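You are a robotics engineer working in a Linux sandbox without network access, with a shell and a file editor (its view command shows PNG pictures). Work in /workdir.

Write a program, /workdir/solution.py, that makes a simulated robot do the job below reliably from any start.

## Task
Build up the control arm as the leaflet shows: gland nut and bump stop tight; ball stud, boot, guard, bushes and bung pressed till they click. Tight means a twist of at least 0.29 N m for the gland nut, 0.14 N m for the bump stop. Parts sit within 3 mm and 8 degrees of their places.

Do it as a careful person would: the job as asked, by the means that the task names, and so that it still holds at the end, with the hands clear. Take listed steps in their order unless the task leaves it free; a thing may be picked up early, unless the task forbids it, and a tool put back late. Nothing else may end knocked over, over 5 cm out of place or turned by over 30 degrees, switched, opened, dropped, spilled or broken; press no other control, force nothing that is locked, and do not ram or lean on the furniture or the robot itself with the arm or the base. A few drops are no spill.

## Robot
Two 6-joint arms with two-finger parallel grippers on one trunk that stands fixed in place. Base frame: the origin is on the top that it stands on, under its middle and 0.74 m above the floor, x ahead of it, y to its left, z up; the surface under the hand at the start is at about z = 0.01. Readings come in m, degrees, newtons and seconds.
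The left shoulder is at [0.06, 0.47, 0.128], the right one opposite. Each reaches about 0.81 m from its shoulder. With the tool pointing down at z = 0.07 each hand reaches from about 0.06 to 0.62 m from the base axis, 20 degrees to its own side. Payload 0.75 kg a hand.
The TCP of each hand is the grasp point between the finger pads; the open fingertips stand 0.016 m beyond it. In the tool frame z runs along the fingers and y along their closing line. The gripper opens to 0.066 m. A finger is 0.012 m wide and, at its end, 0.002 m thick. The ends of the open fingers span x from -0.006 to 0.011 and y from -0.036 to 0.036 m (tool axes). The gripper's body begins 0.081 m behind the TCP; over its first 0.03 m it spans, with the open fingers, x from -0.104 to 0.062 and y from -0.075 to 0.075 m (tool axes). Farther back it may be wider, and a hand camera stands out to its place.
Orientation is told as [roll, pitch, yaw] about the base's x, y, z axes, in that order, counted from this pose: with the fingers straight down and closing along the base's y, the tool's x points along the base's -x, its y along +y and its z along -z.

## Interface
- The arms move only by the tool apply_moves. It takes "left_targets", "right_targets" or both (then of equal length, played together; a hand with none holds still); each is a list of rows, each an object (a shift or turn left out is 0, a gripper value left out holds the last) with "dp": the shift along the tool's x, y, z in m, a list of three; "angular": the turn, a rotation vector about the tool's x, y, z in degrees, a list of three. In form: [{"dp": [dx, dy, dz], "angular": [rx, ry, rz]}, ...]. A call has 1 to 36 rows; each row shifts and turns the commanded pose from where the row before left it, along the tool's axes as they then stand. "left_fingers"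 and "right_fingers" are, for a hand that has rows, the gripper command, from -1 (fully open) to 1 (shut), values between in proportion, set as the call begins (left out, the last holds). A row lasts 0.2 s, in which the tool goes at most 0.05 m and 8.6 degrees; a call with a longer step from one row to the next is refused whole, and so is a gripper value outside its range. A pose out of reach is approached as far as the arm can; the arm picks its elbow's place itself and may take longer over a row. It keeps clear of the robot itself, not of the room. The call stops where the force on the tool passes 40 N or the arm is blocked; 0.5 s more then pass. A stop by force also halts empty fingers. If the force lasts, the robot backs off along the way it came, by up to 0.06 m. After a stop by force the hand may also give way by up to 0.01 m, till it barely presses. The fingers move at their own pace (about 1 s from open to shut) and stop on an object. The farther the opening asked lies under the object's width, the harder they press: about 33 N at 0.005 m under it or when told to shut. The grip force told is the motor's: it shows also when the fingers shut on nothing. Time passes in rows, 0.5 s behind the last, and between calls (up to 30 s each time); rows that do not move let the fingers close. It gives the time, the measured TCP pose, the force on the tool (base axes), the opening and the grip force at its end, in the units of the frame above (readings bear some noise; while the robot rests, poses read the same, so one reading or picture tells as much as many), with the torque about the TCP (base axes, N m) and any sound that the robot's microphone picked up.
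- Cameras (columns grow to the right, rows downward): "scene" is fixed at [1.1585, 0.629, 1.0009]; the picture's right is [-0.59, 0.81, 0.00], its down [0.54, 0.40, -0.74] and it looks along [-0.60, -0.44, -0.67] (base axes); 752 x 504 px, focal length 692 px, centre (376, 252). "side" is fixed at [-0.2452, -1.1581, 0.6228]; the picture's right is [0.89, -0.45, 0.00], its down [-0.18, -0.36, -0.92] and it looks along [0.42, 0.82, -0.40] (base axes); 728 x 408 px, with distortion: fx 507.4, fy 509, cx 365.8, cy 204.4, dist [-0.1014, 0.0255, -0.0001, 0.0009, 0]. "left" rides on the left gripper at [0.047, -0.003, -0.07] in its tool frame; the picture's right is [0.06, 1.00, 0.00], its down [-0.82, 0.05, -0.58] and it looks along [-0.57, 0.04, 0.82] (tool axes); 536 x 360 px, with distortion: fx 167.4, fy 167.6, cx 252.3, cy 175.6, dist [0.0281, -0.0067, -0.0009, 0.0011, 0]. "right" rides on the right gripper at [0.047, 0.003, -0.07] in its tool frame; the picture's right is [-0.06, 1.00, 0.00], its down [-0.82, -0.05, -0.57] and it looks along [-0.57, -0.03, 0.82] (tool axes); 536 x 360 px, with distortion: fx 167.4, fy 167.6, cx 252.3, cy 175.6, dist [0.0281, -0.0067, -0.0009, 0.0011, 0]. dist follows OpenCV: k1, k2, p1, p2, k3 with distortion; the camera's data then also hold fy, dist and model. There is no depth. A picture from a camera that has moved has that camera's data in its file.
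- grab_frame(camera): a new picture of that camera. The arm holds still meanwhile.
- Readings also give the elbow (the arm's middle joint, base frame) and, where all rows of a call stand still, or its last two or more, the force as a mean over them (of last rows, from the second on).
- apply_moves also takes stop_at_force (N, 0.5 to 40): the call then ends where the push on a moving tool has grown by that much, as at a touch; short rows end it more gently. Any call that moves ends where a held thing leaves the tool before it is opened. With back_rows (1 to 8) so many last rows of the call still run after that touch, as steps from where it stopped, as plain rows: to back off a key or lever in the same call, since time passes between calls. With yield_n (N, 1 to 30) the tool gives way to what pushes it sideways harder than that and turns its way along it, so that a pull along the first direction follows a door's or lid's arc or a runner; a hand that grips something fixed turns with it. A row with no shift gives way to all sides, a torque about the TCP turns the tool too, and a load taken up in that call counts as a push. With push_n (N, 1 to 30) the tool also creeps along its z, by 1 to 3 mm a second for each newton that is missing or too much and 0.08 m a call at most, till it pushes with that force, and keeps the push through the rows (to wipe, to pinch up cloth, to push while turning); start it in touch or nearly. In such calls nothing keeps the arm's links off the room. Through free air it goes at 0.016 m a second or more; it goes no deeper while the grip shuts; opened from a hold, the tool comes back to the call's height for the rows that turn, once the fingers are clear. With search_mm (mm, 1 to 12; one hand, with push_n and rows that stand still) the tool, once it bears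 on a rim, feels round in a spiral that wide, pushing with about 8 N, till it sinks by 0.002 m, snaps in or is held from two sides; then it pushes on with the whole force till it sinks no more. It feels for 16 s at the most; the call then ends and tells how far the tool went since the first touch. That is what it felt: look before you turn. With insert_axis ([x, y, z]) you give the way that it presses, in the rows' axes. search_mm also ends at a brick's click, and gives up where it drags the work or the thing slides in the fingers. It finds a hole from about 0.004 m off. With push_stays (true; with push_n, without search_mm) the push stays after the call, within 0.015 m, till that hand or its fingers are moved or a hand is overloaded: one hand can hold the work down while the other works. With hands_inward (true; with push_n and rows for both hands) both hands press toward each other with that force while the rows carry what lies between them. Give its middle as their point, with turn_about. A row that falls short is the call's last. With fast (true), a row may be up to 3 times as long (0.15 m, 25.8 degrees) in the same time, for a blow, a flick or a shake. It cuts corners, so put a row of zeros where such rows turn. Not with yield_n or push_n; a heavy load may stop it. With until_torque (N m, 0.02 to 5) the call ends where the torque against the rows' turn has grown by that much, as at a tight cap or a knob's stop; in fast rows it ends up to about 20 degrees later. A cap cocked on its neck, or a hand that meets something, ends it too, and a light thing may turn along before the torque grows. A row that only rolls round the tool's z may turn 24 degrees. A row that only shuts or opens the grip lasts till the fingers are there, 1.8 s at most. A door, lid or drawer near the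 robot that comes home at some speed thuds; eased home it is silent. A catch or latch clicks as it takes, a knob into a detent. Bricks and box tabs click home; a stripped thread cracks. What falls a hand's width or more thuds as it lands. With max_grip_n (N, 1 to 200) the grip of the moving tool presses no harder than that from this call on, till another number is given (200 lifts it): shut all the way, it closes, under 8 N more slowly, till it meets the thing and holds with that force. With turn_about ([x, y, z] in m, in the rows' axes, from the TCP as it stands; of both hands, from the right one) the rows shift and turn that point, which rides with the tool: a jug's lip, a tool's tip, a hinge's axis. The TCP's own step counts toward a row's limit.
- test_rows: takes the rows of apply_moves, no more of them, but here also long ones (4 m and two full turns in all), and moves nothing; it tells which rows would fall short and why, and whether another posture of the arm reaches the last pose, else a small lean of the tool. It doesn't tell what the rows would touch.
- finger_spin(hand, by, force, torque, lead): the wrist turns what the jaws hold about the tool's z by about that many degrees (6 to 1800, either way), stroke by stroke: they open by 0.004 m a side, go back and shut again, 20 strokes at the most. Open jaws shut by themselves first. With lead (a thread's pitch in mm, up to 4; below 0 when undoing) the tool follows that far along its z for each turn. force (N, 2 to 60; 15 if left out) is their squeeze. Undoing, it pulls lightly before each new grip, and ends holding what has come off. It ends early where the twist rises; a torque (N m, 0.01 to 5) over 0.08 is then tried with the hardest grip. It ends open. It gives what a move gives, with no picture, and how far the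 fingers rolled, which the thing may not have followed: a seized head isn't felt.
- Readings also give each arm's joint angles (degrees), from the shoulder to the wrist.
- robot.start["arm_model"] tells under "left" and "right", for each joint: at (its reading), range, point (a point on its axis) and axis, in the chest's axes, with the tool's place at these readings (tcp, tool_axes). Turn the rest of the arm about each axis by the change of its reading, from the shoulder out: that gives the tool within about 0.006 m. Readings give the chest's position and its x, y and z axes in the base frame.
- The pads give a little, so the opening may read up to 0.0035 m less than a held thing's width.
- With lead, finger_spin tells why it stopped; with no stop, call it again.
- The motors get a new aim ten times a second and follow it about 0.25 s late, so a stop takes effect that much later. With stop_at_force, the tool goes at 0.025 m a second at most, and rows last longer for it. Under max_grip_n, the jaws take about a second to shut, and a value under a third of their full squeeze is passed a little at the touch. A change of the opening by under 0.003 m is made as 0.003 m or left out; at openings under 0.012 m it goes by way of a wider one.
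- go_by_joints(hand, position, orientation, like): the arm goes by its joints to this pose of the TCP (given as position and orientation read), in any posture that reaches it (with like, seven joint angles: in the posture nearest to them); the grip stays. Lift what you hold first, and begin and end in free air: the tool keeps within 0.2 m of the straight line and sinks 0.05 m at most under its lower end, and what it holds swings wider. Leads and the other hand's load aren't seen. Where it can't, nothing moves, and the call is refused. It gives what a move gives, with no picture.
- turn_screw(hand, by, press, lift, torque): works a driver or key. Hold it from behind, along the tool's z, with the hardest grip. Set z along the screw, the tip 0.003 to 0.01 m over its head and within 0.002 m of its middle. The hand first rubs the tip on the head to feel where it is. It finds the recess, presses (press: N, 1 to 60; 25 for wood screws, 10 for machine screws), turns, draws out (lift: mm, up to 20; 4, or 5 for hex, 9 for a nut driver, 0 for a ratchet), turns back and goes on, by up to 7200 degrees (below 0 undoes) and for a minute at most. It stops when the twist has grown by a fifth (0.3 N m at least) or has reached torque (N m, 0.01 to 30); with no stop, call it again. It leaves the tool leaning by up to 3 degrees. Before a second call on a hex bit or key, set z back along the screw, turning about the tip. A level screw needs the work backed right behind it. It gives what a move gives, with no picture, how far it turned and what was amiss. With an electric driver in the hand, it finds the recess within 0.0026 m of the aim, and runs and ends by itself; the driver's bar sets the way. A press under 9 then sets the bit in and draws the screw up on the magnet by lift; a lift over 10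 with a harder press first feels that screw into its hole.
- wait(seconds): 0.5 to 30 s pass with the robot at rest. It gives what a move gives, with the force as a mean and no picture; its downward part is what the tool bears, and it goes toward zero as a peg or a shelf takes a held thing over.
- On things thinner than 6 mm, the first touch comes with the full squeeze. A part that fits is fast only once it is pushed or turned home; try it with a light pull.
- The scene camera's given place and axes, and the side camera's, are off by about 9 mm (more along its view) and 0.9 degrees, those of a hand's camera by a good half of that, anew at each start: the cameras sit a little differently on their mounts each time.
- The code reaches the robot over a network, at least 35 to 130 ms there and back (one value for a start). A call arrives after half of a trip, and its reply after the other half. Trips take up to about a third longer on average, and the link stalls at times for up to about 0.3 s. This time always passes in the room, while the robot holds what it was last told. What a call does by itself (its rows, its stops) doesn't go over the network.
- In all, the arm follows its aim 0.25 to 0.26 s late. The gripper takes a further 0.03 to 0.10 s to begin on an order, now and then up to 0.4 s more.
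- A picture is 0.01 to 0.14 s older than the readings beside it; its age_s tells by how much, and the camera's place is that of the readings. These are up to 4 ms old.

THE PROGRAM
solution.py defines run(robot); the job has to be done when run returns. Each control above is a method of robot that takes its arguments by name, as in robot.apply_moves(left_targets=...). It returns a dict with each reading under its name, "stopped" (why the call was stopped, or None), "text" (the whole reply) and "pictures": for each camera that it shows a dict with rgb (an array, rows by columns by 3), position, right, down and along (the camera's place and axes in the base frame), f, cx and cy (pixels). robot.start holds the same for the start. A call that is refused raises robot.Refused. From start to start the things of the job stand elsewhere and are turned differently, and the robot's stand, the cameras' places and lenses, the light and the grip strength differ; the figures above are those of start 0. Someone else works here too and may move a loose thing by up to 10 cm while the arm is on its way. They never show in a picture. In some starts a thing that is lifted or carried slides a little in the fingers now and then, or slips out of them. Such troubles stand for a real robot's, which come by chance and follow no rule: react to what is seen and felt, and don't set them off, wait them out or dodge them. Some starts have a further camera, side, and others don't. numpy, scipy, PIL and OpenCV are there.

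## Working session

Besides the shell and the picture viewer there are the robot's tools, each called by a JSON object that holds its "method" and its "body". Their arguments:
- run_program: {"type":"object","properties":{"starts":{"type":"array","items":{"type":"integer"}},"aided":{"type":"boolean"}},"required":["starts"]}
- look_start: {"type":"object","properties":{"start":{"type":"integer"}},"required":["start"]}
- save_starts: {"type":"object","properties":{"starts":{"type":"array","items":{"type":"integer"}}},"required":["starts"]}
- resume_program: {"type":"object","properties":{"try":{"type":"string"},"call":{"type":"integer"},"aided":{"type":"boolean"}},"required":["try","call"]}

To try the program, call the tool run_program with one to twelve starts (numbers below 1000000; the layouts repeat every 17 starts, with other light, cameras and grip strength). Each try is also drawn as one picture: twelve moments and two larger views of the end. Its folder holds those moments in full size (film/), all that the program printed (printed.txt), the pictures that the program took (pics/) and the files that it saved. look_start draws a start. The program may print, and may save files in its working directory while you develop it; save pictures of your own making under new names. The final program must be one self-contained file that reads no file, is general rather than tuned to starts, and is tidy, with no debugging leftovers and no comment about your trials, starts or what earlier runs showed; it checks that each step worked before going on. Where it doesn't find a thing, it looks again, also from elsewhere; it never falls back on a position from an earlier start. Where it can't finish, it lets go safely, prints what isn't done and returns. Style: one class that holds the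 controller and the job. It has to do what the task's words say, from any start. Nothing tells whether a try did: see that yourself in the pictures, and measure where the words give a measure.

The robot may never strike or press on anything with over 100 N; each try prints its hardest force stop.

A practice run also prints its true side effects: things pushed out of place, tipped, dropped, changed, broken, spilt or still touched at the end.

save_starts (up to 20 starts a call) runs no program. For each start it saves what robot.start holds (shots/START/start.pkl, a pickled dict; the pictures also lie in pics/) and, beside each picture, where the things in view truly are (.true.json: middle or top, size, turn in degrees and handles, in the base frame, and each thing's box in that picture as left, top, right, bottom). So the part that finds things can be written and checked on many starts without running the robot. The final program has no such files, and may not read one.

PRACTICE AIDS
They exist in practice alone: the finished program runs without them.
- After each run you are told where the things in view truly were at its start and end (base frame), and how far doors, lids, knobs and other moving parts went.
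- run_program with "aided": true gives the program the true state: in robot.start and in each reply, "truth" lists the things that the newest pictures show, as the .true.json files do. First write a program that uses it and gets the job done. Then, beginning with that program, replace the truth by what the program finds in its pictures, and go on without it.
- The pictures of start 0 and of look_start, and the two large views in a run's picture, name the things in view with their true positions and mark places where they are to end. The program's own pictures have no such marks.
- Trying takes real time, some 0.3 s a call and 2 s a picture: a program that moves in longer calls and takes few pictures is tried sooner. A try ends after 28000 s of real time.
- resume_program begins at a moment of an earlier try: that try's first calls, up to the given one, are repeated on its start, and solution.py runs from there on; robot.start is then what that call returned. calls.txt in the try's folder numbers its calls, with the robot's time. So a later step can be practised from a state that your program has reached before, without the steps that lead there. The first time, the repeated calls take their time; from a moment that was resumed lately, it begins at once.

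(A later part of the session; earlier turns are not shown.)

```bash
cd /workdir; sed -n 278,460p src/50_core.py
```

```text
        self.fixed.append(slab(carry(place, BIN.corners * 1.1)[:, :2] / MM, 0, BIN.top / MM, ()))
        self.leaflet = find_furniture([view for view in views if abs(view.camera[1, 3]) < 0.33], LEAFLET_EDGES, 0.63)
        self.scan([self.locate(view) for view in views], TABLE[TABLE[:, 0] > 0])

    def floor(self, centre, radius):
        """The points near a place on which a thing may rest: on the table, the plate or the control arm."""
        points = TABLE[apart(TABLE, centre) < radius]
        inside = [gap_to(solid, carry(inverse(self.fixture), points)) < 0 for solid in FIXTURE[:4]]
        return np.vstack([points[~inside[0]]] + [points[on] + solid.top * Z_AXIS for on, solid in zip(inside, FIXTURE)])

    def scan(self, views, points):
        """Brings the list of standing things up to date, as far as the views show these points."""
        names = [step.name for step in self.todo[self.lost is not None:]] + ["nest"]
        found = find_things(views, points[points[:, 2] == 0], [(name, [np.eye(4)]) for name in dict.fromkeys(names)], 8)
        unseen = [thing for thing in self.things if apart(points, thing.middle).min() > 0.004 or not any(
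            covered(view, thing.pose[:3, 3]) and in_sight(view, shows(view, corners_of(thing.post))).mean() > 0.7
            for view in views)]
        self.things = likeliest(unseen + [thing for thing in found if thing.score > 0.45], names)

    def standing(self, near):
        """The step's part that stands nearest to a place, if one is known."""
        return min((thing for thing in self.things if thing.name == self.step.name),
                   key=lambda thing: apart(thing.middle, near), default=None)

    def forget(self, thing):
        self.things = [other for other in self.things if gap_to(other.post, thing.middle * [1, 1, 0]) > 0]

    def nearest_arm(self, point):
        """The arm nearest to a point, with the other out of its way, and the point's bearing from it."""
        arm = min(self.arms, key=lambda arm: apart(arm.shoulder, point))
        self.make_room(arm)
        return arm, np.arctan2(*(point - arm.shoulder)[1::-1]) / DEG

    def look_round(self, centre):
        """Views from above a place, and the points that they are to show."""
        arm, bearing = self.nearest_arm(centre)
        distance = max(apart(centre, arm.shoulder), 0.25)
        x, y, _ = carry(on_table(*arm.shoulder[:2], bearing * DEG), distance * X_AXIS)
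        return (self.visit(arm, [tool_pose((x, y, 0.22), bearing + yaw) for yaw in (-120, -40, 40, 120)]),
                self.floor(centre, 0.25))

    def look_over(self, shift):
        """Views of the whole table, and the points that they are to show."""
        stations = np.add(GAUGE_STATIONS[1:3] + TABLE_STATIONS + REAR_STATIONS, shift)
        stations[:, 2] = np.maximum(stations[:, 2], 0.2)
        return [view for arm in self.arms for view in self.tour(arm, stations)], self.floor(TABLE[0], np.inf)

    def inspect(self, centre):
        """Looks at a place aslant from all round; gives the part as it lies there, if it does."""
        step, (arm, bearing) = self.step, self.nearest_arm(centre)
        lowest, tools = 0.032 + max(step.kind.height, 2 * step.kind.radius), []
        choices = grid((0, 0.03, 0.06, 0.1), (-30, -15, 0, 15, 30), (0.4, 0.6, 0.8))
        for yaw in (-135, -45, 45, 135):
            options = [tool_pose((*centre[:2], lowest + rise), bearing + yaw + swing)
                       @ pose(X_AXIS * (slant * (lowest + rise + 0.06) - 0.047)) for rise, swing, slant in choices]
            costs = (np.abs(choices - (0, 0, 0.8)) @ (100, 0.1, 20) + [strain(arm, tool) for tool in options]
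                     + 3 * self.crowding(options, hand_points(WIDEST)))
            tools += [options[costs.argmin()]] * bool(costs.min() < 30)
        if not tools:
            return None
        views = self.visit(arm, tools)
        self.scan(views, self.floor(centre, 0.15))
        wanted = [(step.name, ways) for tilt in (0, *step.kind.tilts)
                  for ways in np.array_split(attitudes(step.kind, tilt, 12), 6) if len(ways)]
        things = [study(views, step.name, thing.pose)
                  for thing in find_things(views, self.open_floor(self.floor(centre, 0.035)), wanted, 1)]
        return max((thing for thing in things if thing.score > 0.55), key=lambda thing: thing.evidence, default=None)

    def open_floor(self, points):
        """Those of the points on which no thing is surely known to stand."""
        for thing in self.things:
            if thing.score > 0.7:
                points = points[gap_to(thing.post, points) > 0.005]
        return points

    def recover(self):
        """Finds a lost part, however it lies: where it was, round there, or anywhere else."""
        step, leads = self.step, [self.lost]
        searches = [partial(self.look_round, self.lost)] + [partial(self.look_over, shift) for shift in SEARCH_SHIFTS]
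        wanted = [(step.name, attitudes(step.kind, tilt, 15)) for tilt in (0, *step.kind.tilts)]
        while leads or searches:
            if leads:
                thing = self.inspect(leads.pop(0))
                if thing:
                    self.forget(thing)
                    self.lost = thing.middle
                    return thing
            else:
                views, points = searches.pop(0)()
                self.scan(views, points)
                found = likeliest(find_things(views, self.open_floor(points), wanted, 12), [step.name] * 5)
                leads = [thing.middle for thing in found if thing.score > 0.4]
        raise LookupError(f"the {step.name} wasn't found")

    def look_past(self, arm, margin=0.27):
        """Measures how the held part sits in the fingers, and gives the view with the part masked."""
        view, kind = self.look(arm), self.step.kind
        guess, grip = inverse(arm.mount) @ arm.held, inverse(arm.held) @ pose(FINGERTIP)
        outline = partial(squashed_outline, kind, grip[:3, 1], view.opening / (2 * kind.radius) if kind.soft else 1)
        fit = fit_outline(view, guess, outline, spread(1, [0.5, 0.7, 0.1], grip), 5)
        if fit.support < 0.7:
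            slid = max((fit_outline(view, guess @ grip @ nudge(tilt * DEG * np.eye(6)[4]) @ inverse(grip),
                                    outline, spread([4, 1, 4], [0.5, 6, 0.1], grip), 12)
                        for tilt in range(-30, 31, 10)), key=lambda fit: fit.support * fit.count ** 0.25)
            if slid.support > fit.support + margin:
                fit = slid
        arm.held = arm.mount @ fit.pose
        view.masked |= cover(view, [carry(fit.pose, circles(kind.profile[k:k + 2]))
                                    for k in range(len(kind.profile) - 1)], 4)
        return view

    # ------------------------------------------------------------ picking and placing

    def best_turn(self, arm, place, grasp, rise, points, ignored=None):
        """The cost of the best turn about a part's axis for a grasp, and the grasp so turned.
        The arm has to reach it also when it is higher by rise."""
        tools = place @ YAWS @ grasp
        costs = np.array([cost + max(strain(arm, tool), strain(arm, raised(tool, rise))) if cost < 100 else np.inf
                          for cost, tool in zip(grazing(tools, self.step.span), tools)])
        reached = np.isfinite(costs)
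        if reached.any():
            costs[reached] += self.crowding(tools[reached], points, ignored)
        for balk in self.balked:
            costs += 15 * (apart(tools[:, :3, 3], balk[:3, 3]) < 0.05) * ((tools * balk)[:, :3, :3].sum((1, 2)) > 2.8)
        return costs.min(), YAWS[costs.argmin()] @ grasp

    def seat_turn(self, arm, grasp):
        step = self.step
        return self.best_turn(arm, raised(self.fixture @ pose(step.seat), step.rest), grasp,
                              step.top - step.rest + 0.008, HAND_BODY)

    def plan(self, thing):
        """Chooses the arm and the grasp: one with which the part can be fitted, if there is
        one, and else one with which it can be put down more upright, or at a better place."""
        step, plans, tilt = self.step, [], np.arccos(np.clip(thing.pose[2, 2], -1, 1)) / DEG
        leans = LEANS if tilt < 30 else np.outer((1, -1), tilt - np.array([0, 20, 32, 38, 41, 44, 47, 50])).ravel()
        for arm, lean, fitting in product(self.arms, leans, (True, False)):
            if not fitting or abs(lean) <= step.lean:
                hold = step.hold if abs(lean) < 115 else min(step.hold + 0.007, step.kind.height - 0.003)
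                cost, grasp = self.best_turn(arm, thing.pose, grasp_of(step.grip if fitting else hold, lean), 0.015,
                                             hand_points(step.span), thing)
                if np.isfinite(cost):
                    cost += ((min(abs(lean), 36) / 9) ** 2 + self.seat_turn(arm, grasp)[0] if fitting
                             else landing(step, grasp)[0] + (min(abs(lean), 40) / 20) ** 2)
                depth = thing.post.top - carry(thing.pose @ grasp, FINGER[:4])[:, 2].min()
                plans.append(SimpleNamespace(cost=cost, arm=arm, grasp=grasp, depth=depth, fitting=fitting))
        return min(plans, key=lambda plan: plan.cost)

    def approach(self):
        """Brings an open hand over the part, following it if it was moved meanwhile."""
        near = carry(self.fixture, self.step.seat)
        for _ in range(5):
            if self.lost is None and not self.standing(near):
                self.scan(*self.look_round(near))
                self.lost = None if self.standing(near) else near
            thing = self.standing(near) if self.lost is None else self.recover()
            plan, near = self.plan(thing), thing.middle
            if plan.cost > 250:
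                self.doubt(thing, "no hand gets at it")
            self.make_room(plan.arm)
            self.travel(plan.arm, raised(thing.pose @ plan.grasp, plan.depth + 0.05), opening=WIDEST)
            if self.lost is not None:
                return thing, plan
            self.scan([self.look(plan.arm)], self.floor(near, 0.11))
            thing = self.standing(near)
            if thing and apart(thing.middle, near) < 0.015 and plan.cost + 30 > self.crowding(
                    [thing.pose @ plan.grasp], hand_points(self.step.span), thing)[0]:
                return thing, plan
        raise RuntimeError("it doesn't stay where it was seen")

    def doubt(self, thing, reason):
        """Gives up an attempt, so that the next begins with a close look at the part."""
        self.forget(thing)
        self.lost = thing.middle
        raise RuntimeError(reason)

    def pick(self, thing, plan):
        arm, step = plan.arm, self.step
        self.move(arm, raised(thing.pose @ plan.grasp, plan.depth + 0.012), pace=0.015)
        seen = examine([self.look(arm)], step.name, thing.pose)
        if seen.score < 0.4 and (self.lost is None or thing.score < 0.65):
            self.doubt(thing, "it is no longer there")
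        place = raised(seen.pose, seen.lift) if seen.score >= 0.4 else thing.pose
```

```bash
cd /workdir; cat src/40_finding.py src/45_planning.py
```

```text
# ---------------------------------------------------------------- finding

TINTS = np.array([[1 / 3, 1 / 3, 1 / 3], [1, -1, 0], [0, -1, 1]], np.float32)


def tints(view, colours):
    """Brightness, redness and blueness, as log ratios to the table's colour."""
    table = np.median(view.rgb[::5, ::5][~view.masked[::5, ::5] & (view.relief[::5, ::5] == 0)], 0)
    return np.log((colours + np.float32(12)) / np.float32(table + 12)) @ TINTS.T


def shows(view, points):
    """Where points of the room show in a view."""
    return pixels(view, carry(inverse(view.camera), points))


def covered(view, points):
    spots = pixel_index(view, shows(view, points))
    return (~view.masked[spots] & (view.relief[spots] < points[..., 2] + MM)
            & (np.linalg.norm(points - view.camera[:3, 3], axis=-1) < FARTHEST))


def bare(view, points):
    """Which points a view shows with nothing but plain ground round them."""
    tinted = (np.abs(tints(view, view.rgb)) > (0.45, 0.12, 0.2)).any(2) & (view.relief == 0)
    busy = (slope_maps(view, 2).max(0) > 100) | tinted | view.masked
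    room = cv2.distanceTransform(np.uint8(~busy), cv2.DIST_L2, 3)[pixel_index(view, shows(view, points))]
    return covered(view, points) & (room * carry(inverse(view.camera), points)[:, 2] > 0.016 * view.focal[0])


def tint_match(view, kind, place):
    """How well the colour at a place suits a kind, from 0 to 1."""
    from_below = unit(view.camera[:3, 3] - place[:3, 3]) @ place[:3, 2] < -0.3
    spots = shows(view, carry(place, circles(kind.paint[[-1 if from_below else 0]])))
    spots = spots[in_sight(view, spots)]
    if len(spots) < 3:
        return 0.5
    tint = np.median(tints(view, sample(view.rgb, spots[None])[0]), 0)
    excess = (tint - np.clip(tint, *kind.tint)) / (0.3, 0.1, 0.2)
    return 1 / (1 + excess @ excess)


def thing_at(name, place, score):
    """A thing and the post that it takes up."""
    kind = KINDS[name]
    middle, points = carry(place, Z_AXIS * kind.height / 2), carry(place, circles(kind.profile))
    radius = np.linalg.norm((points - middle)[:, :2], axis=1).max()
    return SimpleNamespace(name=name, kind=kind, pose=place, score=score, middle=middle,
                           post=post(*middle[:2] / MM, radius / MM, 0, points[:, 2].max() / MM))


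def attitudes(kind, tilt, stride):
    """A thing's poses as it rests at the origin with this tilt, turned every way."""
    if tilt == 0:
        return [np.eye(4)]
    frame = pose(rotation=turn(Y_AXIS * tilt * DEG)) @ pose(-Z_AXIS * kind.height / 2)
    frame = raised(frame, -carry(frame, circles(kind.profile))[:, 2].min())
    return [on_table(0, 0, yaw * DEG) @ frame for yaw in range(0, 360, 360 if tilt == 180 else stride)]


def apart(one, other):
    return np.linalg.norm((one - other)[..., :2], axis=-1)


def likeliest(things, names):
    """The best things that don't overlap, as many of each as there are names."""
    kept, names = [], list(names)
    for thing in sorted(things, key=lambda thing: -thing.score):
        if not any(apart(thing.middle, other.middle) < 0.8 * (thing.kind.radius + other.kind.radius) for other in kept):
            kept.append(thing)
    return [thing for k, thing in enumerate(kept)
            if sum(other.name == thing.name for other in kept[:k]) < names.count(thing.name)]


def level(place, like):
    """A fitted place, set back to the height and the tilt of another."""
    swing = turn_vector(place[:3, :3] @ like[:3, :3].T)[2]
    return pose((*place[:2, 3], like[2, 3]), turn(Z_AXIS * swing) @ like[:3, :3])


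def looks_of(name, place):
    return LYING[name] if name in LYING and abs(place[2, 2]) < 0.7 else KINDS[name]


def fit_part(view, kind, place, doubt, shift):
    reach = 2 + shift * MM * view.focal[0] / np.linalg.norm((view.camera - place)[:3, 3])
    return fit_outline(view, inverse(view.camera) @ place, partial(turned_outline, kind), doubt, reach)


def examine(views, name, place, shift=3):
    """Fits a kind within some mm of a place in each view, and scores how well it is borne out.
    The thing's lift is how much higher it looked; its evidence sets the edges that were
    found against those that are missing."""
    kind, places, weights, scores, evidence = looks_of(name, place), [place], [1e-9], [0.0], 0.0
    middle = carry(place, Z_AXIS * kind.height / 2)
    swing = 0.01 if abs(place[2, 2]) > 0.99 else 2 * shift
    doubt = spread([shift, shift, 0.7], [0.2, 0.2, swing], inverse(place) @ pose(middle))
    for view in views:
        if covered(view, middle):
            fit = fit_part(view, kind, place, doubt, shift)
            places.append(view.camera @ fit.pose)
            weights.append((fit.seen / np.linalg.norm(view.camera[:3, 3] - middle)) ** 2)
            scores.append(fit.support * tint_match(view, kind, places[-1]) * min(0.4 + fit.seen, 1))
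            evidence += fit.count * (1 - 0.6 / max(fit.support, 1e-6))
    seen = places[np.argmax(np.multiply(weights, scores))]
    thing = thing_at(name, level(seen, place), np.average(scores, weights=weights))
    thing.lift, thing.evidence = seen[2, 3] - place[2, 3], evidence
    return thing


def study(views, name, rest):
    """Examines a thing that may lean on something, after fitting it to all the views at once."""
    kind, place = looks_of(name, rest), rest
    about = pose(Z_AXIS * kind.height / 2)
    prior, jitter = np.linalg.inv(spread(5, [8, 8, 0.1], about)), spread(1.5, 3, about)
    for shift in (4, 2):
        doubt = spread(shift, [2 * shift, 2 * shift, 0.1], about)
        knowledge, pull = prior.copy(), prior @ twist_of(inverse(place) @ rest)
        for view in views:
            if covered(view, (rest @ about)[:3, 3]):
                fit = fit_part(view, kind, place, doubt, shift)
                share = fit.support * np.linalg.inv(np.eye(6) + fit.knowledge @ jitter)
                twist = twist_of(inverse(place) @ view.camera @ fit.pose)
                knowledge += share @ fit.knowledge
                pull += share @ (fit.knowledge + np.linalg.inv(doubt)) @ twist
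        place = place @ nudge(np.linalg.solve(knowledge, pull))
    resting = examine(views, name, level(place @ about, rest @ about) @ inverse(about), 1.5)
    leaning = examine(views, name, place, 1.5)
    propped = place[:3, 2] @ resting.pose[:3, 2] < 0.99 and leaning.middle[2] > resting.middle[2] + MM
    return leaning if propped and leaning.evidence > resting.evidence + 3 * len(views) else resting


def find_things(views, points, wanted, count):
    """The likeliest places, among points, of things that are each given by name and attitudes."""
    middles = points + 6 * MM * Z_AXIS
    points = points[np.any([covered(view, middles) for view in views], 0)
                    & ~np.any([bare(view, middles) for view in views], 0)]
    if not len(points):
        return []
    numbers = np.unique(np.floor(points / 0.06), axis=0, return_inverse=True)[1].ravel()
    tiles = [numbers == number for number in np.unique(numbers)]
    merits = np.array([[covered(view, points[tile]).mean() / np.linalg.norm(view.camera[:3, 3] - points[tile].mean(0))
                        for tile in tiles] for view in views])
    sums = [np.zeros((len(ways), 2, len(points))) for _, ways in wanted]
    for view, chosen in zip(views, (merits > 0) & (merits >= np.sort(merits, 0)[-4:][0])):
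        maps = slope_maps(view, 2)
        for tile, ((name, ways), totals) in product(compress(tiles, chosen), zip(wanted, sums)):
            eye = view.camera[:3, 3] - points[tile].mean(0)
            for way, total in zip(ways, totals):
                edges = turned_outline(looks_of(name, way), carry(inverse(way), eye))[::2]
                total[:, tile] += rate_places(view, maps, edges, shifted(way, points[tile]))
    found = []
    for (name, ways), totals in zip(wanted, sums):
        ratings = totals[:, 0] / (totals[:, 1] + 0.3)
        found += [examine(views, name, pose(points[k]) @ ways[ratings[:, k].argmax()])
                  for k in best_places(points, ratings.max(0), 0.025, count, 0.3)]
    return found


def find_furniture(views, edges, width):
    """The pose, within a width along the table's far side, at which an outline lies best on the views' edges."""
    best = np.array([0.62, 0, 0])
    for counts, step, slack in (((17, int(width / 0.024), 6), 0.012, 4), ((5, 5, 4), 0.003, 2)):
        places = best + grid(*[np.arange(-n, n + 1) for n in counts]) * step * [1, 1, 4]
        matches, shares = sum(rate_places(view, slope_maps(view, slack), edges, level_poses(places))
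                              * (apart(places, view.camera[:3, 3]) < FARTHEST + 0.1) for view in views)
        best = places[np.argmax(matches / (shares + 0.5))]
    return on_table(*best)


# ---------------------------------------------------------------- planning

WIDEST = 0.066
REACH = 0.585
JOINT_RANGES = (150, 67, 170, 80, 121, 160)
FINGERTIP = np.array([2, 0, 16]) * MM
LEANS = (0, -10, 10, -20, 20, -30, 30, -40)
YAWS = level_poses(grid([0], [0], np.arange(0, 360, 15) * DEG))
HAND_BODY = np.r_[grid(np.linspace(-104, 62, 10), np.linspace(-35, 35, 5), [-81]),
                  grid(np.linspace(-40, 40, 5), (-75, -55, 55, 75), [-81]),
                  grid((35, 52, 70), (-22, 0, 22), [-62]),
                  grid((-104, 75), (-35, 0, 35), (-110, -140)),
                  grid((-40, 0, 40), (-75, 75), (-110, -140)),
                  grid((-42, 0, 42), (-42, 0, 42), (-170, -200, -235))] * MM


def tool_pose(position, yaw=0.0, pitch=0.0):
    """A tool pose; with a pitch below 0 the fingers point ahead (degrees)."""
    return pose(position, turn(Z_AXIS * yaw * DEG) @ turn(Y_AXIS * pitch * DEG) @ TOOL_DOWN)


def grasp_of(height, lean):
    """The tool's pose in a part's axes, with the fingertips' leading corner at a height."""
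    sine, cosine = np.abs([np.sin(lean * DEG), np.cos(lean * DEG)])
    behind = sine * (5 + 4 * cosine) * MM * (1 if abs(lean) < 115 else -1)
    return tool_pose(Z_AXIS * (height + behind), 0, lean) @ pose(4 * MM * sine * Z_AXIS - FINGERTIP)


def between(start, end, count):
    """The poses at even steps along a straight line, without its start."""
    swing = turn_vector(start[:3, :3].T @ end[:3, :3])
    return [pose(start[:3, 3] + share * (end - start)[:3, 3], start[:3, :3] @ turn(share * swing))
            for share in np.arange(1, count + 1) / count]


def swing_between(arm, start, end):
    """The poses on the way that turns each joint evenly."""
    joints = np.array([arm_joints(arm.shoulder, tool) for tool in (start, end)])
    count = 2 + int(max(np.linalg.norm((end - start)[:3, 3]) / 0.033, np.ptp(joints, axis=0).max() / (7 * DEG)))
    return [arm_chain(arm.shoulder, angles)[0] for angles in np.linspace(*joints, count)[1:]]


def within(arm, tool, reach=REACH):
    """A tool pose, leaned and drawn towards the shoulder as far as the arm's joints ask."""
    shoulder = arm.shoulder + arm.errors[6:9]
    for _ in range(3):
        wrist = wrist_offset(shoulder, tool)
        share = np.sqrt(max(reach ** 2 - wrist[2] ** 2, 0.04)) / np.hypot(*wrist[:2])
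        tool = pose(wrist * [1, 1, 0] * min(share - 1, 0)) @ tool
        joints = arm_joints(shoulder, tool)
        excess = joints[4] - arm.errors[4] - (JOINT_RANGES[4] + 2) * DEG
        if excess < 0:
            break
        tool = pose(tool[:3, 3], arm_chain(shoulder, joints - excess * np.eye(6)[4])[0][:3, :3])
    return tool


def strain(arm, tool):
    """How awkward a pose is for an arm; infinite beyond its joints' ranges."""
    shoulder = arm.shoulder + arm.errors[6:9]
    wrist, joints = wrist_offset(shoulder, tool), np.abs(arm_joints(shoulder, tool) - arm.errors[:6]) / DEG
    reach = np.linalg.norm(wrist)
    if reach > REACH or np.hypot(*wrist[:2]) < 0.12 or joints[4] < 18 or (joints > JOINT_RANGES).any():
        return np.inf
    return (max(reach - 0.53, 0) / 0.035) ** 2 + (joints[3] / 25) ** 2 + (joints[5] / 90) ** 2


def hand_points(opening):
    """Points on the hand's surface, in the tool's axes."""
    finger = np.r_[np.linspace(FINGER[:4], FINGER[4:8], 6).reshape(-1, 3), FINGER[8:], KNUCKLE]
    return np.vstack(both_fingers(finger, opening) + [HAND_BODY])


def gap_to(solid, points):
    """How far points lie outside a post or a slab, and all beneath it."""
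    if hasattr(solid, "radius"):
        aside = apart(points, solid.centre) - solid.radius
    else:
        aside = (points @ solid.outward.T - (solid.corners * solid.outward).sum(1)).max(-1)
    return np.maximum(aside, points[..., 2] - solid.top)


def gap_to_leaflet(points):
    front = unit(np.cross(LEAFLET[1] - LEAFLET[0], LEAFLET[2] - LEAFLET[1]))
    return np.maximum((points - LEAFLET[0]) @ front, (np.abs(points) - LEAFLET.max(0)).max(-1))


def crowding(gaps):
    """The cost of coming this near to something."""
    return (np.maximum(0.025 - gaps, 0) / 0.012) ** 2 + 30 * np.maximum(4 - gaps / MM, 0)


def grazing(tools, opening):
    """The cost of having the hand so near the table, and its fingers so uneven."""
    body, tips = ((tools[:, 2, :3] @ points.T).min(1) + tools[:, 2, 3]
                  for points in (HAND_BODY, np.vstack(both_fingers(FINGER[:4], opening))))
    return crowding(body - 2 * MM) + 50 * np.maximum(-tips / MM, 0) + (tools[:, 2, 1] / 0.08) ** 2


def landing(step, grasp):
    """The cost of the most upright tilt at which a part can be put down in a grasp, and that tilt."""
    return min((20 + tilt / 3 + grazing(attitudes(step.kind, tilt, 360)[0] @ YAWS @ grasp, step.span).min(), tilt)
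               for tilt in (0, *step.kind.tilts))
```

```bash
cd /workdir; cat src/30_things.py src/35_parts.py; cat dev/build.py dev/w.py dev/x10.py dev/x9.py dev/x8.py
```

```text
# ---------------------------------------------------------------- the things (mm)

def post(x, y, radius, foot, top, bore=0, rounding=0, polarity=1, near_weight=0.0,
         foot_weight=1.0, weight=1.0):
    return SimpleNamespace(centre=np.array([x, y, 0]) * MM, radius=radius * MM, foot=foot * MM,
                           top=top * MM, bore=bore * MM, rounding=rounding * MM, polarity=polarity,
                           near_weight=near_weight, foot_weight=foot_weight, weight=weight)


def slab(corners, foot, top, counts, rounding=0, polarity=1):
    corners = np.c_[corners, np.zeros(len(corners))] * MM
    outward = np.cross(unit(np.roll(corners, -1, 0) - corners), Z_AXIS)
    return SimpleNamespace(corners=corners, outward=outward, foot=foot * MM, top=top * MM,
                           counts=counts, rounding=rounding * MM, polarity=polarity)


def corners_of(solid):
    if hasattr(solid, "radius"):
        return solid.centre + circles(np.array([[solid.radius, solid.foot], [solid.radius, solid.top]]))
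    return np.r_[solid.corners + solid.foot * Z_AXIS, solid.corners + solid.top * Z_AXIS]


def circles(rings):
    """Points on circles (radius, height) round the z axis."""
    return (spokes(12)[0][:, None] * rings[:, :1] + rings[:, 1:] * Z_AXIS).reshape(-1, 3)


# The fixture's axes: from the middle of its plate's foot, y towards the ball joint.
HOUSING, SMALL_EYE, LARGE_EYE = (-37.6, 155.9), (-62.4, -80.0), (62.7, -150.4)
PAD, BOSS = (-39.2, 60.6), (14.8, -70.1)
FIXTURE = [
    slab([(-107, -200), (107, -200), (107, 200), (-107, 200)], 0, 10.1, (40, 70, 40, 70), 0.4, 0),
    slab([(-58.6, 130), (-57.9, 48), (-18.7, 48), (-19.1, 130)], 31.3, 51, (20, 0, 20, 0), 1.9),
    slab([(-57.5, 40), (-78.4, -55), (-20, -55), (-20, 40)], 31.3, 51, (20, 0, 0, 0), 1.9),
    slab([(-5.9, -75), (31.9, -136), (65.4, -115), (-2.4, -12)], 31.3, 51, (12, 0, 24, 0), 1.9),
    slab([(-37.2, -2.6), (57.3, -2.6), (57.3, 14.2), (-37.2, 14.2)], 51, 59.5, (16, 3, 16, 3)),
    slab([(22, -6), (56, -6), (56, 18), (22, 18)], 10, 50, (0, 0, 0, 0)),
    post(*HOUSING, 26.6, 31.4, 53.4, rounding=1.2),
    post(*HOUSING, 21.6, 53.4, 63.5, bore=18.1, polarity=-1, foot_weight=0),
    post(*SMALL_EYE, 26.1, 23.2, 57.6, bore=19.3, rounding=-1.2, near_weight=0.2),
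    post(*LARGE_EYE, 29.8, 23.2, 57.6, bore=23.2, rounding=-1.2, near_weight=0.2),
    post(*PAD, 18, 51, 54.3, polarity=0, near_weight=0.5, foot_weight=0),
    post(*PAD, 3.8, 54.3, 62, polarity=-1),
    post(*BOSS, 14, 51, 61.9, bore=6.8, near_weight=0.5),
] + [post(x, y, 6.7, 10.1, 14.8, polarity=0, weight=0.3) for x in (-93.8, 93.8) for y in (-186.8, 186.8)]

MAST = [post(0, 0, 48, 0, 42), post(0, 0, 35, 42, 110), post(-25, 0, 35, 110, 250)]

# The leaflet leans back on its stand; its axes start under its middle, with x behind it.
LEAFLET = np.array([(-96.5, 210, 2), (-96.5, -210, 2), (76, -210, 265), (76, 210, 265),
                    (96.5, 210, 0), (96.5, -210, 0)]) * MM
LEAFLET_EDGES = np.vstack([line_edges(LEAFLET[k], LEAFLET[(k + 1) % 4], count, -1)
                           for k, count in enumerate((24, 16, 8, 16))])

BIN = slab([(-117, -73), (117, -73), (117, 73), (-117, 73)], 0, 125, ())
BIN_EDGES = np.vstack([line_edges(*corners_of(BIN)[list(ends)], count, 0) for ends, count in (
    ((0, 1), 5), ((1, 2), 3), ((2, 3), 5), ((3, 0), 8), ((4, 5), 10), ((5, 6), 6), ((6, 7), 10))])

# A finger in the tool's axes, with y counted outward from its pad.
FINGER = np.array([(x, y, z) for z, xs, ys in ((16, (-1.6, 8.3), (0, 2)), (-30, (-18.4, 18), (4.6, 22.3)),
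                                               (-45, (-24, 20), (6, 25)), (-78, (-22, 20), (4, 26)))
                   for x in xs for y in ys]) * MM
KNUCKLE = grid((0, 26), (0, 26), (-45, -62)) * MM


def both_fingers(points, opening):
    return [(points + Y_AXIS * opening / 2) * [1, side, 1] for side in (-1, 1)]


def finger_outline(opening, _eye):
    corners = np.array([(14.7, 16.1, -16.5), (8.5, 2.5, 14.4), (7.3, 0, 15.8), (-0.6, 0, 15.9),
                        (-2.2, 0.2, 14.1), (-21.3, 5.5, -38)]) * MM
    return np.vstack([line_edges(*finger[k:k + 2][::side], count, 1)
                      for side, finger in zip((-1, 1), both_fingers(corners, opening))
                      for k, count in ((0, 20), (2, 6), (4, 24))])


def turned(profile, rims, polarity, paint, tint, tilts, mirror=0, soft=False):
    """A turned thing: its profile (radius, height) from the foot up, the rims that show
    as edges (radius, height, polarity, weight), and a circle on it whose tint lies
    within the given bounds (a second one is for looks from below). Knocked over, it rests
    at one of the tilts (degrees). Up to the height mirror it is polished."""
    profile = np.array(profile, float) * MM
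    slices = np.vstack([np.linspace(a, b, 2 + int((b[1] - a[1]) / 0.003))
                        for a, b in zip(profile, profile[1:])])
    return SimpleNamespace(profile=profile, slices=slices, radius=profile[:, 0].max(),
                           height=profile[-1, 1], polarity=polarity, tilts=tilts, soft=soft,
                           rims=[(r * MM, z * MM, sign, weight) for r, z, sign, weight in rims],
                           paint=np.reshape(paint, (-1, 2)) * MM, tint=np.transpose(tint), mirror=mirror * MM)


GREY = (-0.04, 0.07), (-0.05, 0.1)
KINDS = {
    "ball cup": turned([(17.5, 0), (17.9, 17)], [(17.9, 17, -1, 1), (14, 17, 1, 1), (17.5, 0, -1, 1)], 0,
                       (16, 17), [(0, 0.5), *GREY], (90, 180)),
    "ball stud": turned([(4.5, 1.5), (8.5, 3.8), (11.5, 7.3), (13.1, 11.7), (13.1, 16.3), (11.5, 20.7), (8.5, 24.2),
                         (7.9, 26), (7.9, 48), (6.2, 67.3), (5.6, 67.4), (5.6, 92.6), (4.8, 93.6)],
                        [(5.6, 67.4, 1, 1)], 1, (1, 82), [(-1.6, -0.4), *GREY], (95.5,), mirror=67.35),
    "bearing ring": turned([(17.7, 0), (17.8, 9)], [(10.5, 9, 1, 1), (15, 0, 1, 1)], 0,
                           [(14, 8), (16.5, 1)], [(-1.2, 0), (-0.5, -0.22), (-1.2, -0.5)], (90, 180)),
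    "gland nut": turned([(25.8, 0), (25.8, 12.5), (15.2, 12.6), (15.2, 17)], [(11.4, 17, 1, 0.5), (21.7, 0, 1, 1)], 0,
                        (21, 10), [(-1, 0.4), (0.01, 0.07), (-0.35, 0)], (90, 180)),
    "joint boot": turned([(18.4, 0), (19, 6), (19, 12), (16.7, 17), (12.6, 21), (11.8, 23.2)], [(16, 0, 1, 1)], 1,
                         [(13, 10), (17, 3)], [(-2.7, -0.7), *GREY], (90, 180), soft=True),
    "stud guard": turned([(23.3, 0), (22, 25), (17.8, 31), (10, 36.5), (10, 63), (13.3, 63.1), (13.3, 66.4)],
                         [(5.2, 66.4, 1, 2)], 0, (17, 18), [(-0.4, 0.3), (-0.32, -0.2), (0.16, 0.36)], (103,)),
    "large arm bush": turned([(22.4, 0), (23, 36), (27.8, 36.1), (27.8, 43), (26.6, 44.5)],
                             [(9.4, 44.5, 1, 1), (9.4, 0, 1, 1), (19.5, 0, 1, 1)], 1,
                             [(22, 41), (14, 0)], [(-1.8, -0.6), *GREY], (82, 180)),
    "small arm bush": turned([(18.4, 0), (19, 36), (23.8, 36.1), (23.8, 43), (22.6, 44.5)],
                             [(9.4, 44.5, 1, 1), (9.4, 0, 1, 1), (15.5, 0, 1, 1)], 1,
                             [(19, 41), (12, 0)], [(-1.8, -0.6), *GREY], (82, 180)),
    "bush sleeve": turned([(8.7, 0), (8.8, 48)], [(5.85, 48, 1, 2)], 1,
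                          (1.5, 46), [(-2.7, -0.2), (-0.03, 0.2), (-0.3, 0.08)], (90,)),
    "bump stop": turned([(17.2, 0), (17.2, 10), (13, 11), (15.6, 14), (15.6, 22), (11, 23), (12.8, 26.5), (6, 40)],
                        [], 0, (9, 12), [(-0.9, 0.1), (0.1, 0.26), (-1.2, -0.55)], (96,)),
    "drain bung": turned([(6, 0), (6.5, 10), (11.2, 10.1), (11.2, 18.5), (10.2, 20)], [(6, 0, 0, 1)], 0,
                         (6, 15), [(-0.7, 0.1), (0.38, 0.8), (-0.55, -0.15)], (62, 90, 180)),
    "nest": turned([(21, 4), (21, 18)], [(21, 18, -1, 1), (14.5, 18, 1, 1)], 0, (18, 18), [(0, 0.5), *GREY], ()),
}
# These catch the light in another way when they lie on their side.
LYING = {
    "ball cup": turned([(17.5, 0), (17.9, 17)], [(17.9, 17, 1, 1), (14, 17, 0, 1), (17.5, 0, 1, 1)], 0,
                       (6, 8), [(-0.3, 0.5), *GREY], ()),
    "bush sleeve": turned([(8.7, 0), (8.8, 48)], [(5.85, 48, 1, 1), (5.85, 0, 1, 1)], 0,
                          (3, 24), [(-1.2, 0.6), (-0.03, 0.2), (-0.3, 0.08)], ()),
}


def step_of(name, seat, grip, width, lean, heights, probe, ledge=0, push=0, torque=0, hold=None):
    """A step of the leaflet, in mm, degrees, N and N m.

    The fingertips hold the part at the height grip over its foot (at hold when it is only
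    put down elsewhere), where it has that width; the tool may lean off its axis by lean.
    The heights tell where its foot clears all at the seat, where it meets the rim if it
    is off centre, where it rests under a light push, and where it is home; at the height
    ledge the fingertips meet the seat. The probe is an opening of the fingers and the
    height at which their tips then feel the fitted part. A part that has to click is
    pushed with up to push while it is held.
    """
    top, rim, rest, home = np.array(heights) * MM
    return SimpleNamespace(
        name=name, kind=KINDS[name], seat=np.array([*seat, 0]) * MM, grip=grip * MM, hold=(hold or grip) * MM,
        width=width * MM, lean=lean, top=top, rim=rim, rest=rest, home=home, probe=probe and np.array(probe) * MM,
        span=min(width + 24, 66) * MM, ledge=ledge * MM, push=push, torque=torque)


PITCH = 1.5 * MM
STEPS = [
    step_of("ball cup", HOUSING, 11, 35, 10, (63.5, 63.5, 38, 37.5), (0, 44), ledge=65, hold=5),
    step_of("ball stud", HOUSING, 72, 10.5, 58, (63.5, 54, 47, 42), None, push=30, hold=50),
    step_of("bearing ring", HOUSING, 6, 35, 0, (136, 63.5, 55, 54.5), (25, 65.4), ledge=65, hold=3),
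    step_of("gland nut", HOUSING, 4, 52, 0, (136, 63.5, 62.3, 56.7), (38, 71), torque=0.4),
    step_of("joint boot", HOUSING, 4, 33, 10, (136, 76, 70, 69.5), (28, 90), push=24),
    step_of("stud guard", HOUSING, 10, 44, 20, (136, 100, 74.5, 71), (14, 139), push=24, hold=19),
    step_of("large arm bush", LARGE_EYE, 39, 55.5, 10, (58.8, 58.8, 24, 22.7), (30, 70), ledge=60, push=5),
    step_of("small arm bush", SMALL_EYE, 39, 47, 10, (58.8, 58.8, 24, 22.7), (28, 70), ledge=60, push=5),
    step_of("bush sleeve", LARGE_EYE, 30, 17, 20, (67.2, 67.2, 23, 22), (12, 71.5), ledge=69),
    step_of("bush sleeve", SMALL_EYE, 30, 17, 20, (67.2, 67.2, 23, 22), (12, 71.5), ledge=69),
    step_of("bump stop", PAD, 6, 33, 0, (62, 62, 60.3, 54.3), (0, 96), torque=0.22, hold=15),
    step_of("drain bung", BOSS, 13.5, 21.5, 20, (62, 62, 58, 53), (4, 75.5), ledge=63.5, push=22),
]


import sys,glob,base64
src=''.join(open(f).read() for f in sorted(glob.glob('/workdir/src/[1-8]*.py')))
if len(sys.argv)==1: src+=open('/workdir/src/90_run.py').read()
else:
    src+=open('/workdir/dev/harness.py').read()+''.join(open('/workdir/dev/'+f).read() for f in sys.argv[1].split('+'))
    if len(sys.argv)>2: src+='\nBASE = '+sys.argv[-1]+'\nSTATE = %r\n'%base64.b64encode(open(glob.glob(f'/workdir/runs/{sys.argv[2]}*/state_{sys.argv[3]}.pkl')[0],'rb').read())
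compile(src,'solution.py','exec'); open('/workdir/solution.py','w').write(src)
# logging wrappers round the job's methods
import sys as _sys
def callers():
    f = _sys._getframe(); names = []
    while f:
        if 'self' in f.f_locals and isinstance(f.f_locals['self'], Job): names.append(f.f_code.co_name)
        f = f.f_back
    return '/'.join(n for n in names[::-1] if n not in ('build', 'do_step', 'play', 'move', 'act', 'fetch'))
def wrap(name, after=None, before=None):
    old = getattr(Job, name)
    def new(j, *a, **k):
        if before: before(j, *a, **k)
        r = old(j, *a, **k)
        if after: after(j, r, *a, **k)
        return r
    setattr(Job, name, new)
SEAT = [None]; LIMIT = 1500
def log_act(j, r, control, **k):
    if r['clock'] > LIMIT: raise SystemError('time cap')
    arm = j.arms[0] if 'left_targets' in k or k.get('hand') == 'left' else j.arms[1]
    c = callers(); T = j.tool(arm) @ (arm.held if arm.held is not None else pose(FINGERTIP))
    if ('install' in c or 'finish' in c) and SEAT[0] is not None and 'hover' not in c: T = inverse(SEAT[0]) @ T
    pr('  .', arm.hand[0], c, 'part' if arm.held is not None else 'tip', lean(T), 'w%.1f' % (j.opening(arm) * 1e3), 'F', r[arm.hand + '_ft_force'], *(['Tz', j.load(arm)[5], 'q6', round(j.wrist(arm), 1)] if 'screw' in c else []), {a: b for a, b in k.items() if a in ('push_n', 'search_mm')} or '', str(extra(r) or '').replace('stopped in ', '')[:90])
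wrap('act', log_act)
def tru(name):
    return [(t['centre'], t['tilt']) for t in P.truth or [] if t['name'] == name]
def desc(t): return f"{t.name.split()[0][0]}{t.name.split()[-1]}({t.middle[0]:.3f},{t.middle[1]:.3f}{'' if t.pose[2, 2] > .99 else ',tilt%.0f' % (np.arccos(np.clip(t.pose[2, 2], -1, 1)) / DEG)}{'' if t.pose[2, 3] < .001 else ',z%.0f' % (t.pose[2, 3] * 1e3)}){t.score:.2f}"
OLD = []
def b_scan(j, *a, **k): OLD[:] = j.things
wrap('scan', lambda j, r, *a, **k: pr('scan +', *[desc(t) for t in j.things if not any(t is o for o in OLD)], '-', *[desc(t) for t in OLD if not any(t.name == o.name and apart(t.middle, o.middle) < .01 for o in j.things)]), b_scan)
wrap('survey', lambda j, r: pr('survey', tw(j.fixture), 'leaflet', tw(j.leaflet), *[(len(a.sightings), (a.errors[:6] / DEG).round(1)) for a in j.arms]))
wrap('plan', lambda j, r, t: 'free_place' in callers() or pr('plan', desc(t), r.arm.hand, 'fit' if r.fitting else 'move', 'cost %.1f' % r.cost, 'lean %.0f' % (np.arccos(min(1, -r.grasp[2, 2])) / DEG), 'q', (arm_joints(r.arm.shoulder, t.pose @ r.grasp) / DEG).round()))
def a_hover(j, r, arm): SEAT[0] = r.copy(); pr('local', lean(inverse(raised(j.fixture @ pose(j.step.seat), .06)) @ r @ pose((0, 0, .06))), FITS[-1])
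wrap('hover', a_hover)
FITS = []; POSES = []
_fo = fit_outline
def fit_outline(*a):
    r = _fo(*a); FITS.append('%.2f/%.0f' % (r.support, r.count)); POSES.append(r.pose); del FITS[:-9], POSES[:-9]; return r
HELD = [None]
def b_past(j, arm, *a): HELD[0] = arm.held; del FITS[:], POSES[:]
def a_past(j, r, arm, *a):
    g = inverse(HELD[0]) @ pose(FINGERTIP)
    pr('inhand', *FITS, tw(pose(-FINGERTIP) @ arm.held @ g).tolist(), 'grip', (carry(inverse(arm.held), FINGERTIP)[2] * 1e3).round(1),
       'at', carry(j.tool(arm) @ arm.held, Z_AXIS * j.step.kind.height / 2).round(3).tolist(), tru(j.step.name))
wrap('look_past', a_past, b_past)
def a_look(j, v, arm): P.log[-1].update(camera=v.camera, mount=arm.mount, held=arm.held, opening=v.opening, tag=callers(), step=len(STEPS) - len(j.todo), fixture=j.fixture, leaflet=j.leaflet)
wrap('look', a_look)
_ex = examine
def examine(*a, **k):
    r = _ex(*a, **k)
    if _sys._getframe(1).f_code.co_name == 'pick': pr('close', desc(r), 'lift %.1f' % (r.lift * 1e3), tru(r.name))
    return r
STUDIED = []
_study = study
def study(*a):
    r = _study(*a); STUDIED.append(r); return r
def a_inspect(j, r, c):
    pr('INSPECT', (c[:2] * 1e3).round(), r and desc(r), tru(j.step.name), *['%.0f/%.0f:%.2f/%.0f' % (np.arccos(np.clip(t.pose[2, 2], -1, 1)) / DEG, np.arctan2(t.pose[1, 2], t.pose[0, 2]) / DEG, t.score, t.evidence) for t in sorted(STUDIED, key=lambda t: -t.evidence)[:5]]); STUDIED.clear()
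    P.log.append(dict(name='inspect', n=P.n, centre=c, things=list(j.things)))
wrap('inspect', a_inspect)
def b_step(j): SEAT[0] = None; checkpoint(j, 'STEP ' + j.step.name)
wrap('do_step', None, b_step)
_print = print
def print(*a, **k):
    _print(*a, **k)
    if 'file' not in k and P: pr('PRINT', *a)
def exp(j): j.build()
# drop every part once on its way, recover it, and put it down upright; no fitting
LIMIT = 6000
rng = np.random.default_rng(); ARMED = [False]
_play = Job.play
def play(j, arm, rows, opening=None, **o):
    if ARMED[0] and arm.held is not None and 'hover/travel' in callers():
        ARMED[0] = False; k = int(rng.integers(0, min(8, len(rows) - 2)))
        pr('DROP at row', k, 'of', len(rows))
        if k: _play(j, arm, rows[:k])
        j.act('apply_moves', **{arm.hand + '_targets': rows[k:k + 2], arm.hand + '_fingers': -1})
        j.act('apply_moves', **{arm.hand + '_targets': [STILL], arm.hand + '_fingers': 1})
        j.act('apply_moves', **{arm.hand + '_targets': [STILL] * 4})
        rows = [STILL]
    _play(j, arm, rows, opening, **o)
Job.play = play
NAMES = None; LAST = []
wrap('free_place', lambda j, r, arm: LAST.__setitem__(slice(None), [r[0]]))
wrap('recover', lambda j, r: LAST.__setitem__(slice(None), [r]))
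def exp(j):
    if j.fixture is None: j.survey()
    while j.todo:
        if NAMES is None or j.step.name in NAMES:
            checkpoint(j, 'STEP ' + j.step.name); ARMED[0] = True; j.balked, j.lost = [], None; res = 'FAIL'
            for attempt in range(4):
                try:
                    if attempt: j.back_off()
                    arm = j.fetch(False)
                    if ARMED[0]: j.hover(arm)
                    res = 'OK'; pr('HELD', tru(j.step.name), lean(j.tool(arm) @ arm.held)); j.put_down(arm); break
                except RuntimeError as e: pr('PRINT', e)
                except LookupError as e: pr('PRINT', e); break
            pr('RESULT', j.step.name, res, attempt, tru(j.step.name))
            for arm in j.arms:
                if arm.held is not None: j.let_go(arm, WIDEST, 0.16)
        t = LAST[0] if LAST and LAST[0].name == j.step.name else j.standing(np.zeros(3)); LAST.clear()
        if t: j.fitted.append(t); j.forget(t)
        j.todo.pop(0)
def exp(j):
    old = Job.fetch
    def once(j, **k):
        Job.fetch = old
        arm = min(j.arms, key=lambda a: j.opening(a))
        j.dropped = True; j.lost = j.tool(arm)[:3, 3]
        for a in j.arms: a.parked = False
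        return old(j, **k)
    Job.fetch = once
    j.do_step(); j.todo.pop(0)
def exp(j):
    for _ in range(4): j.do_step(); j.todo.pop(0)
```

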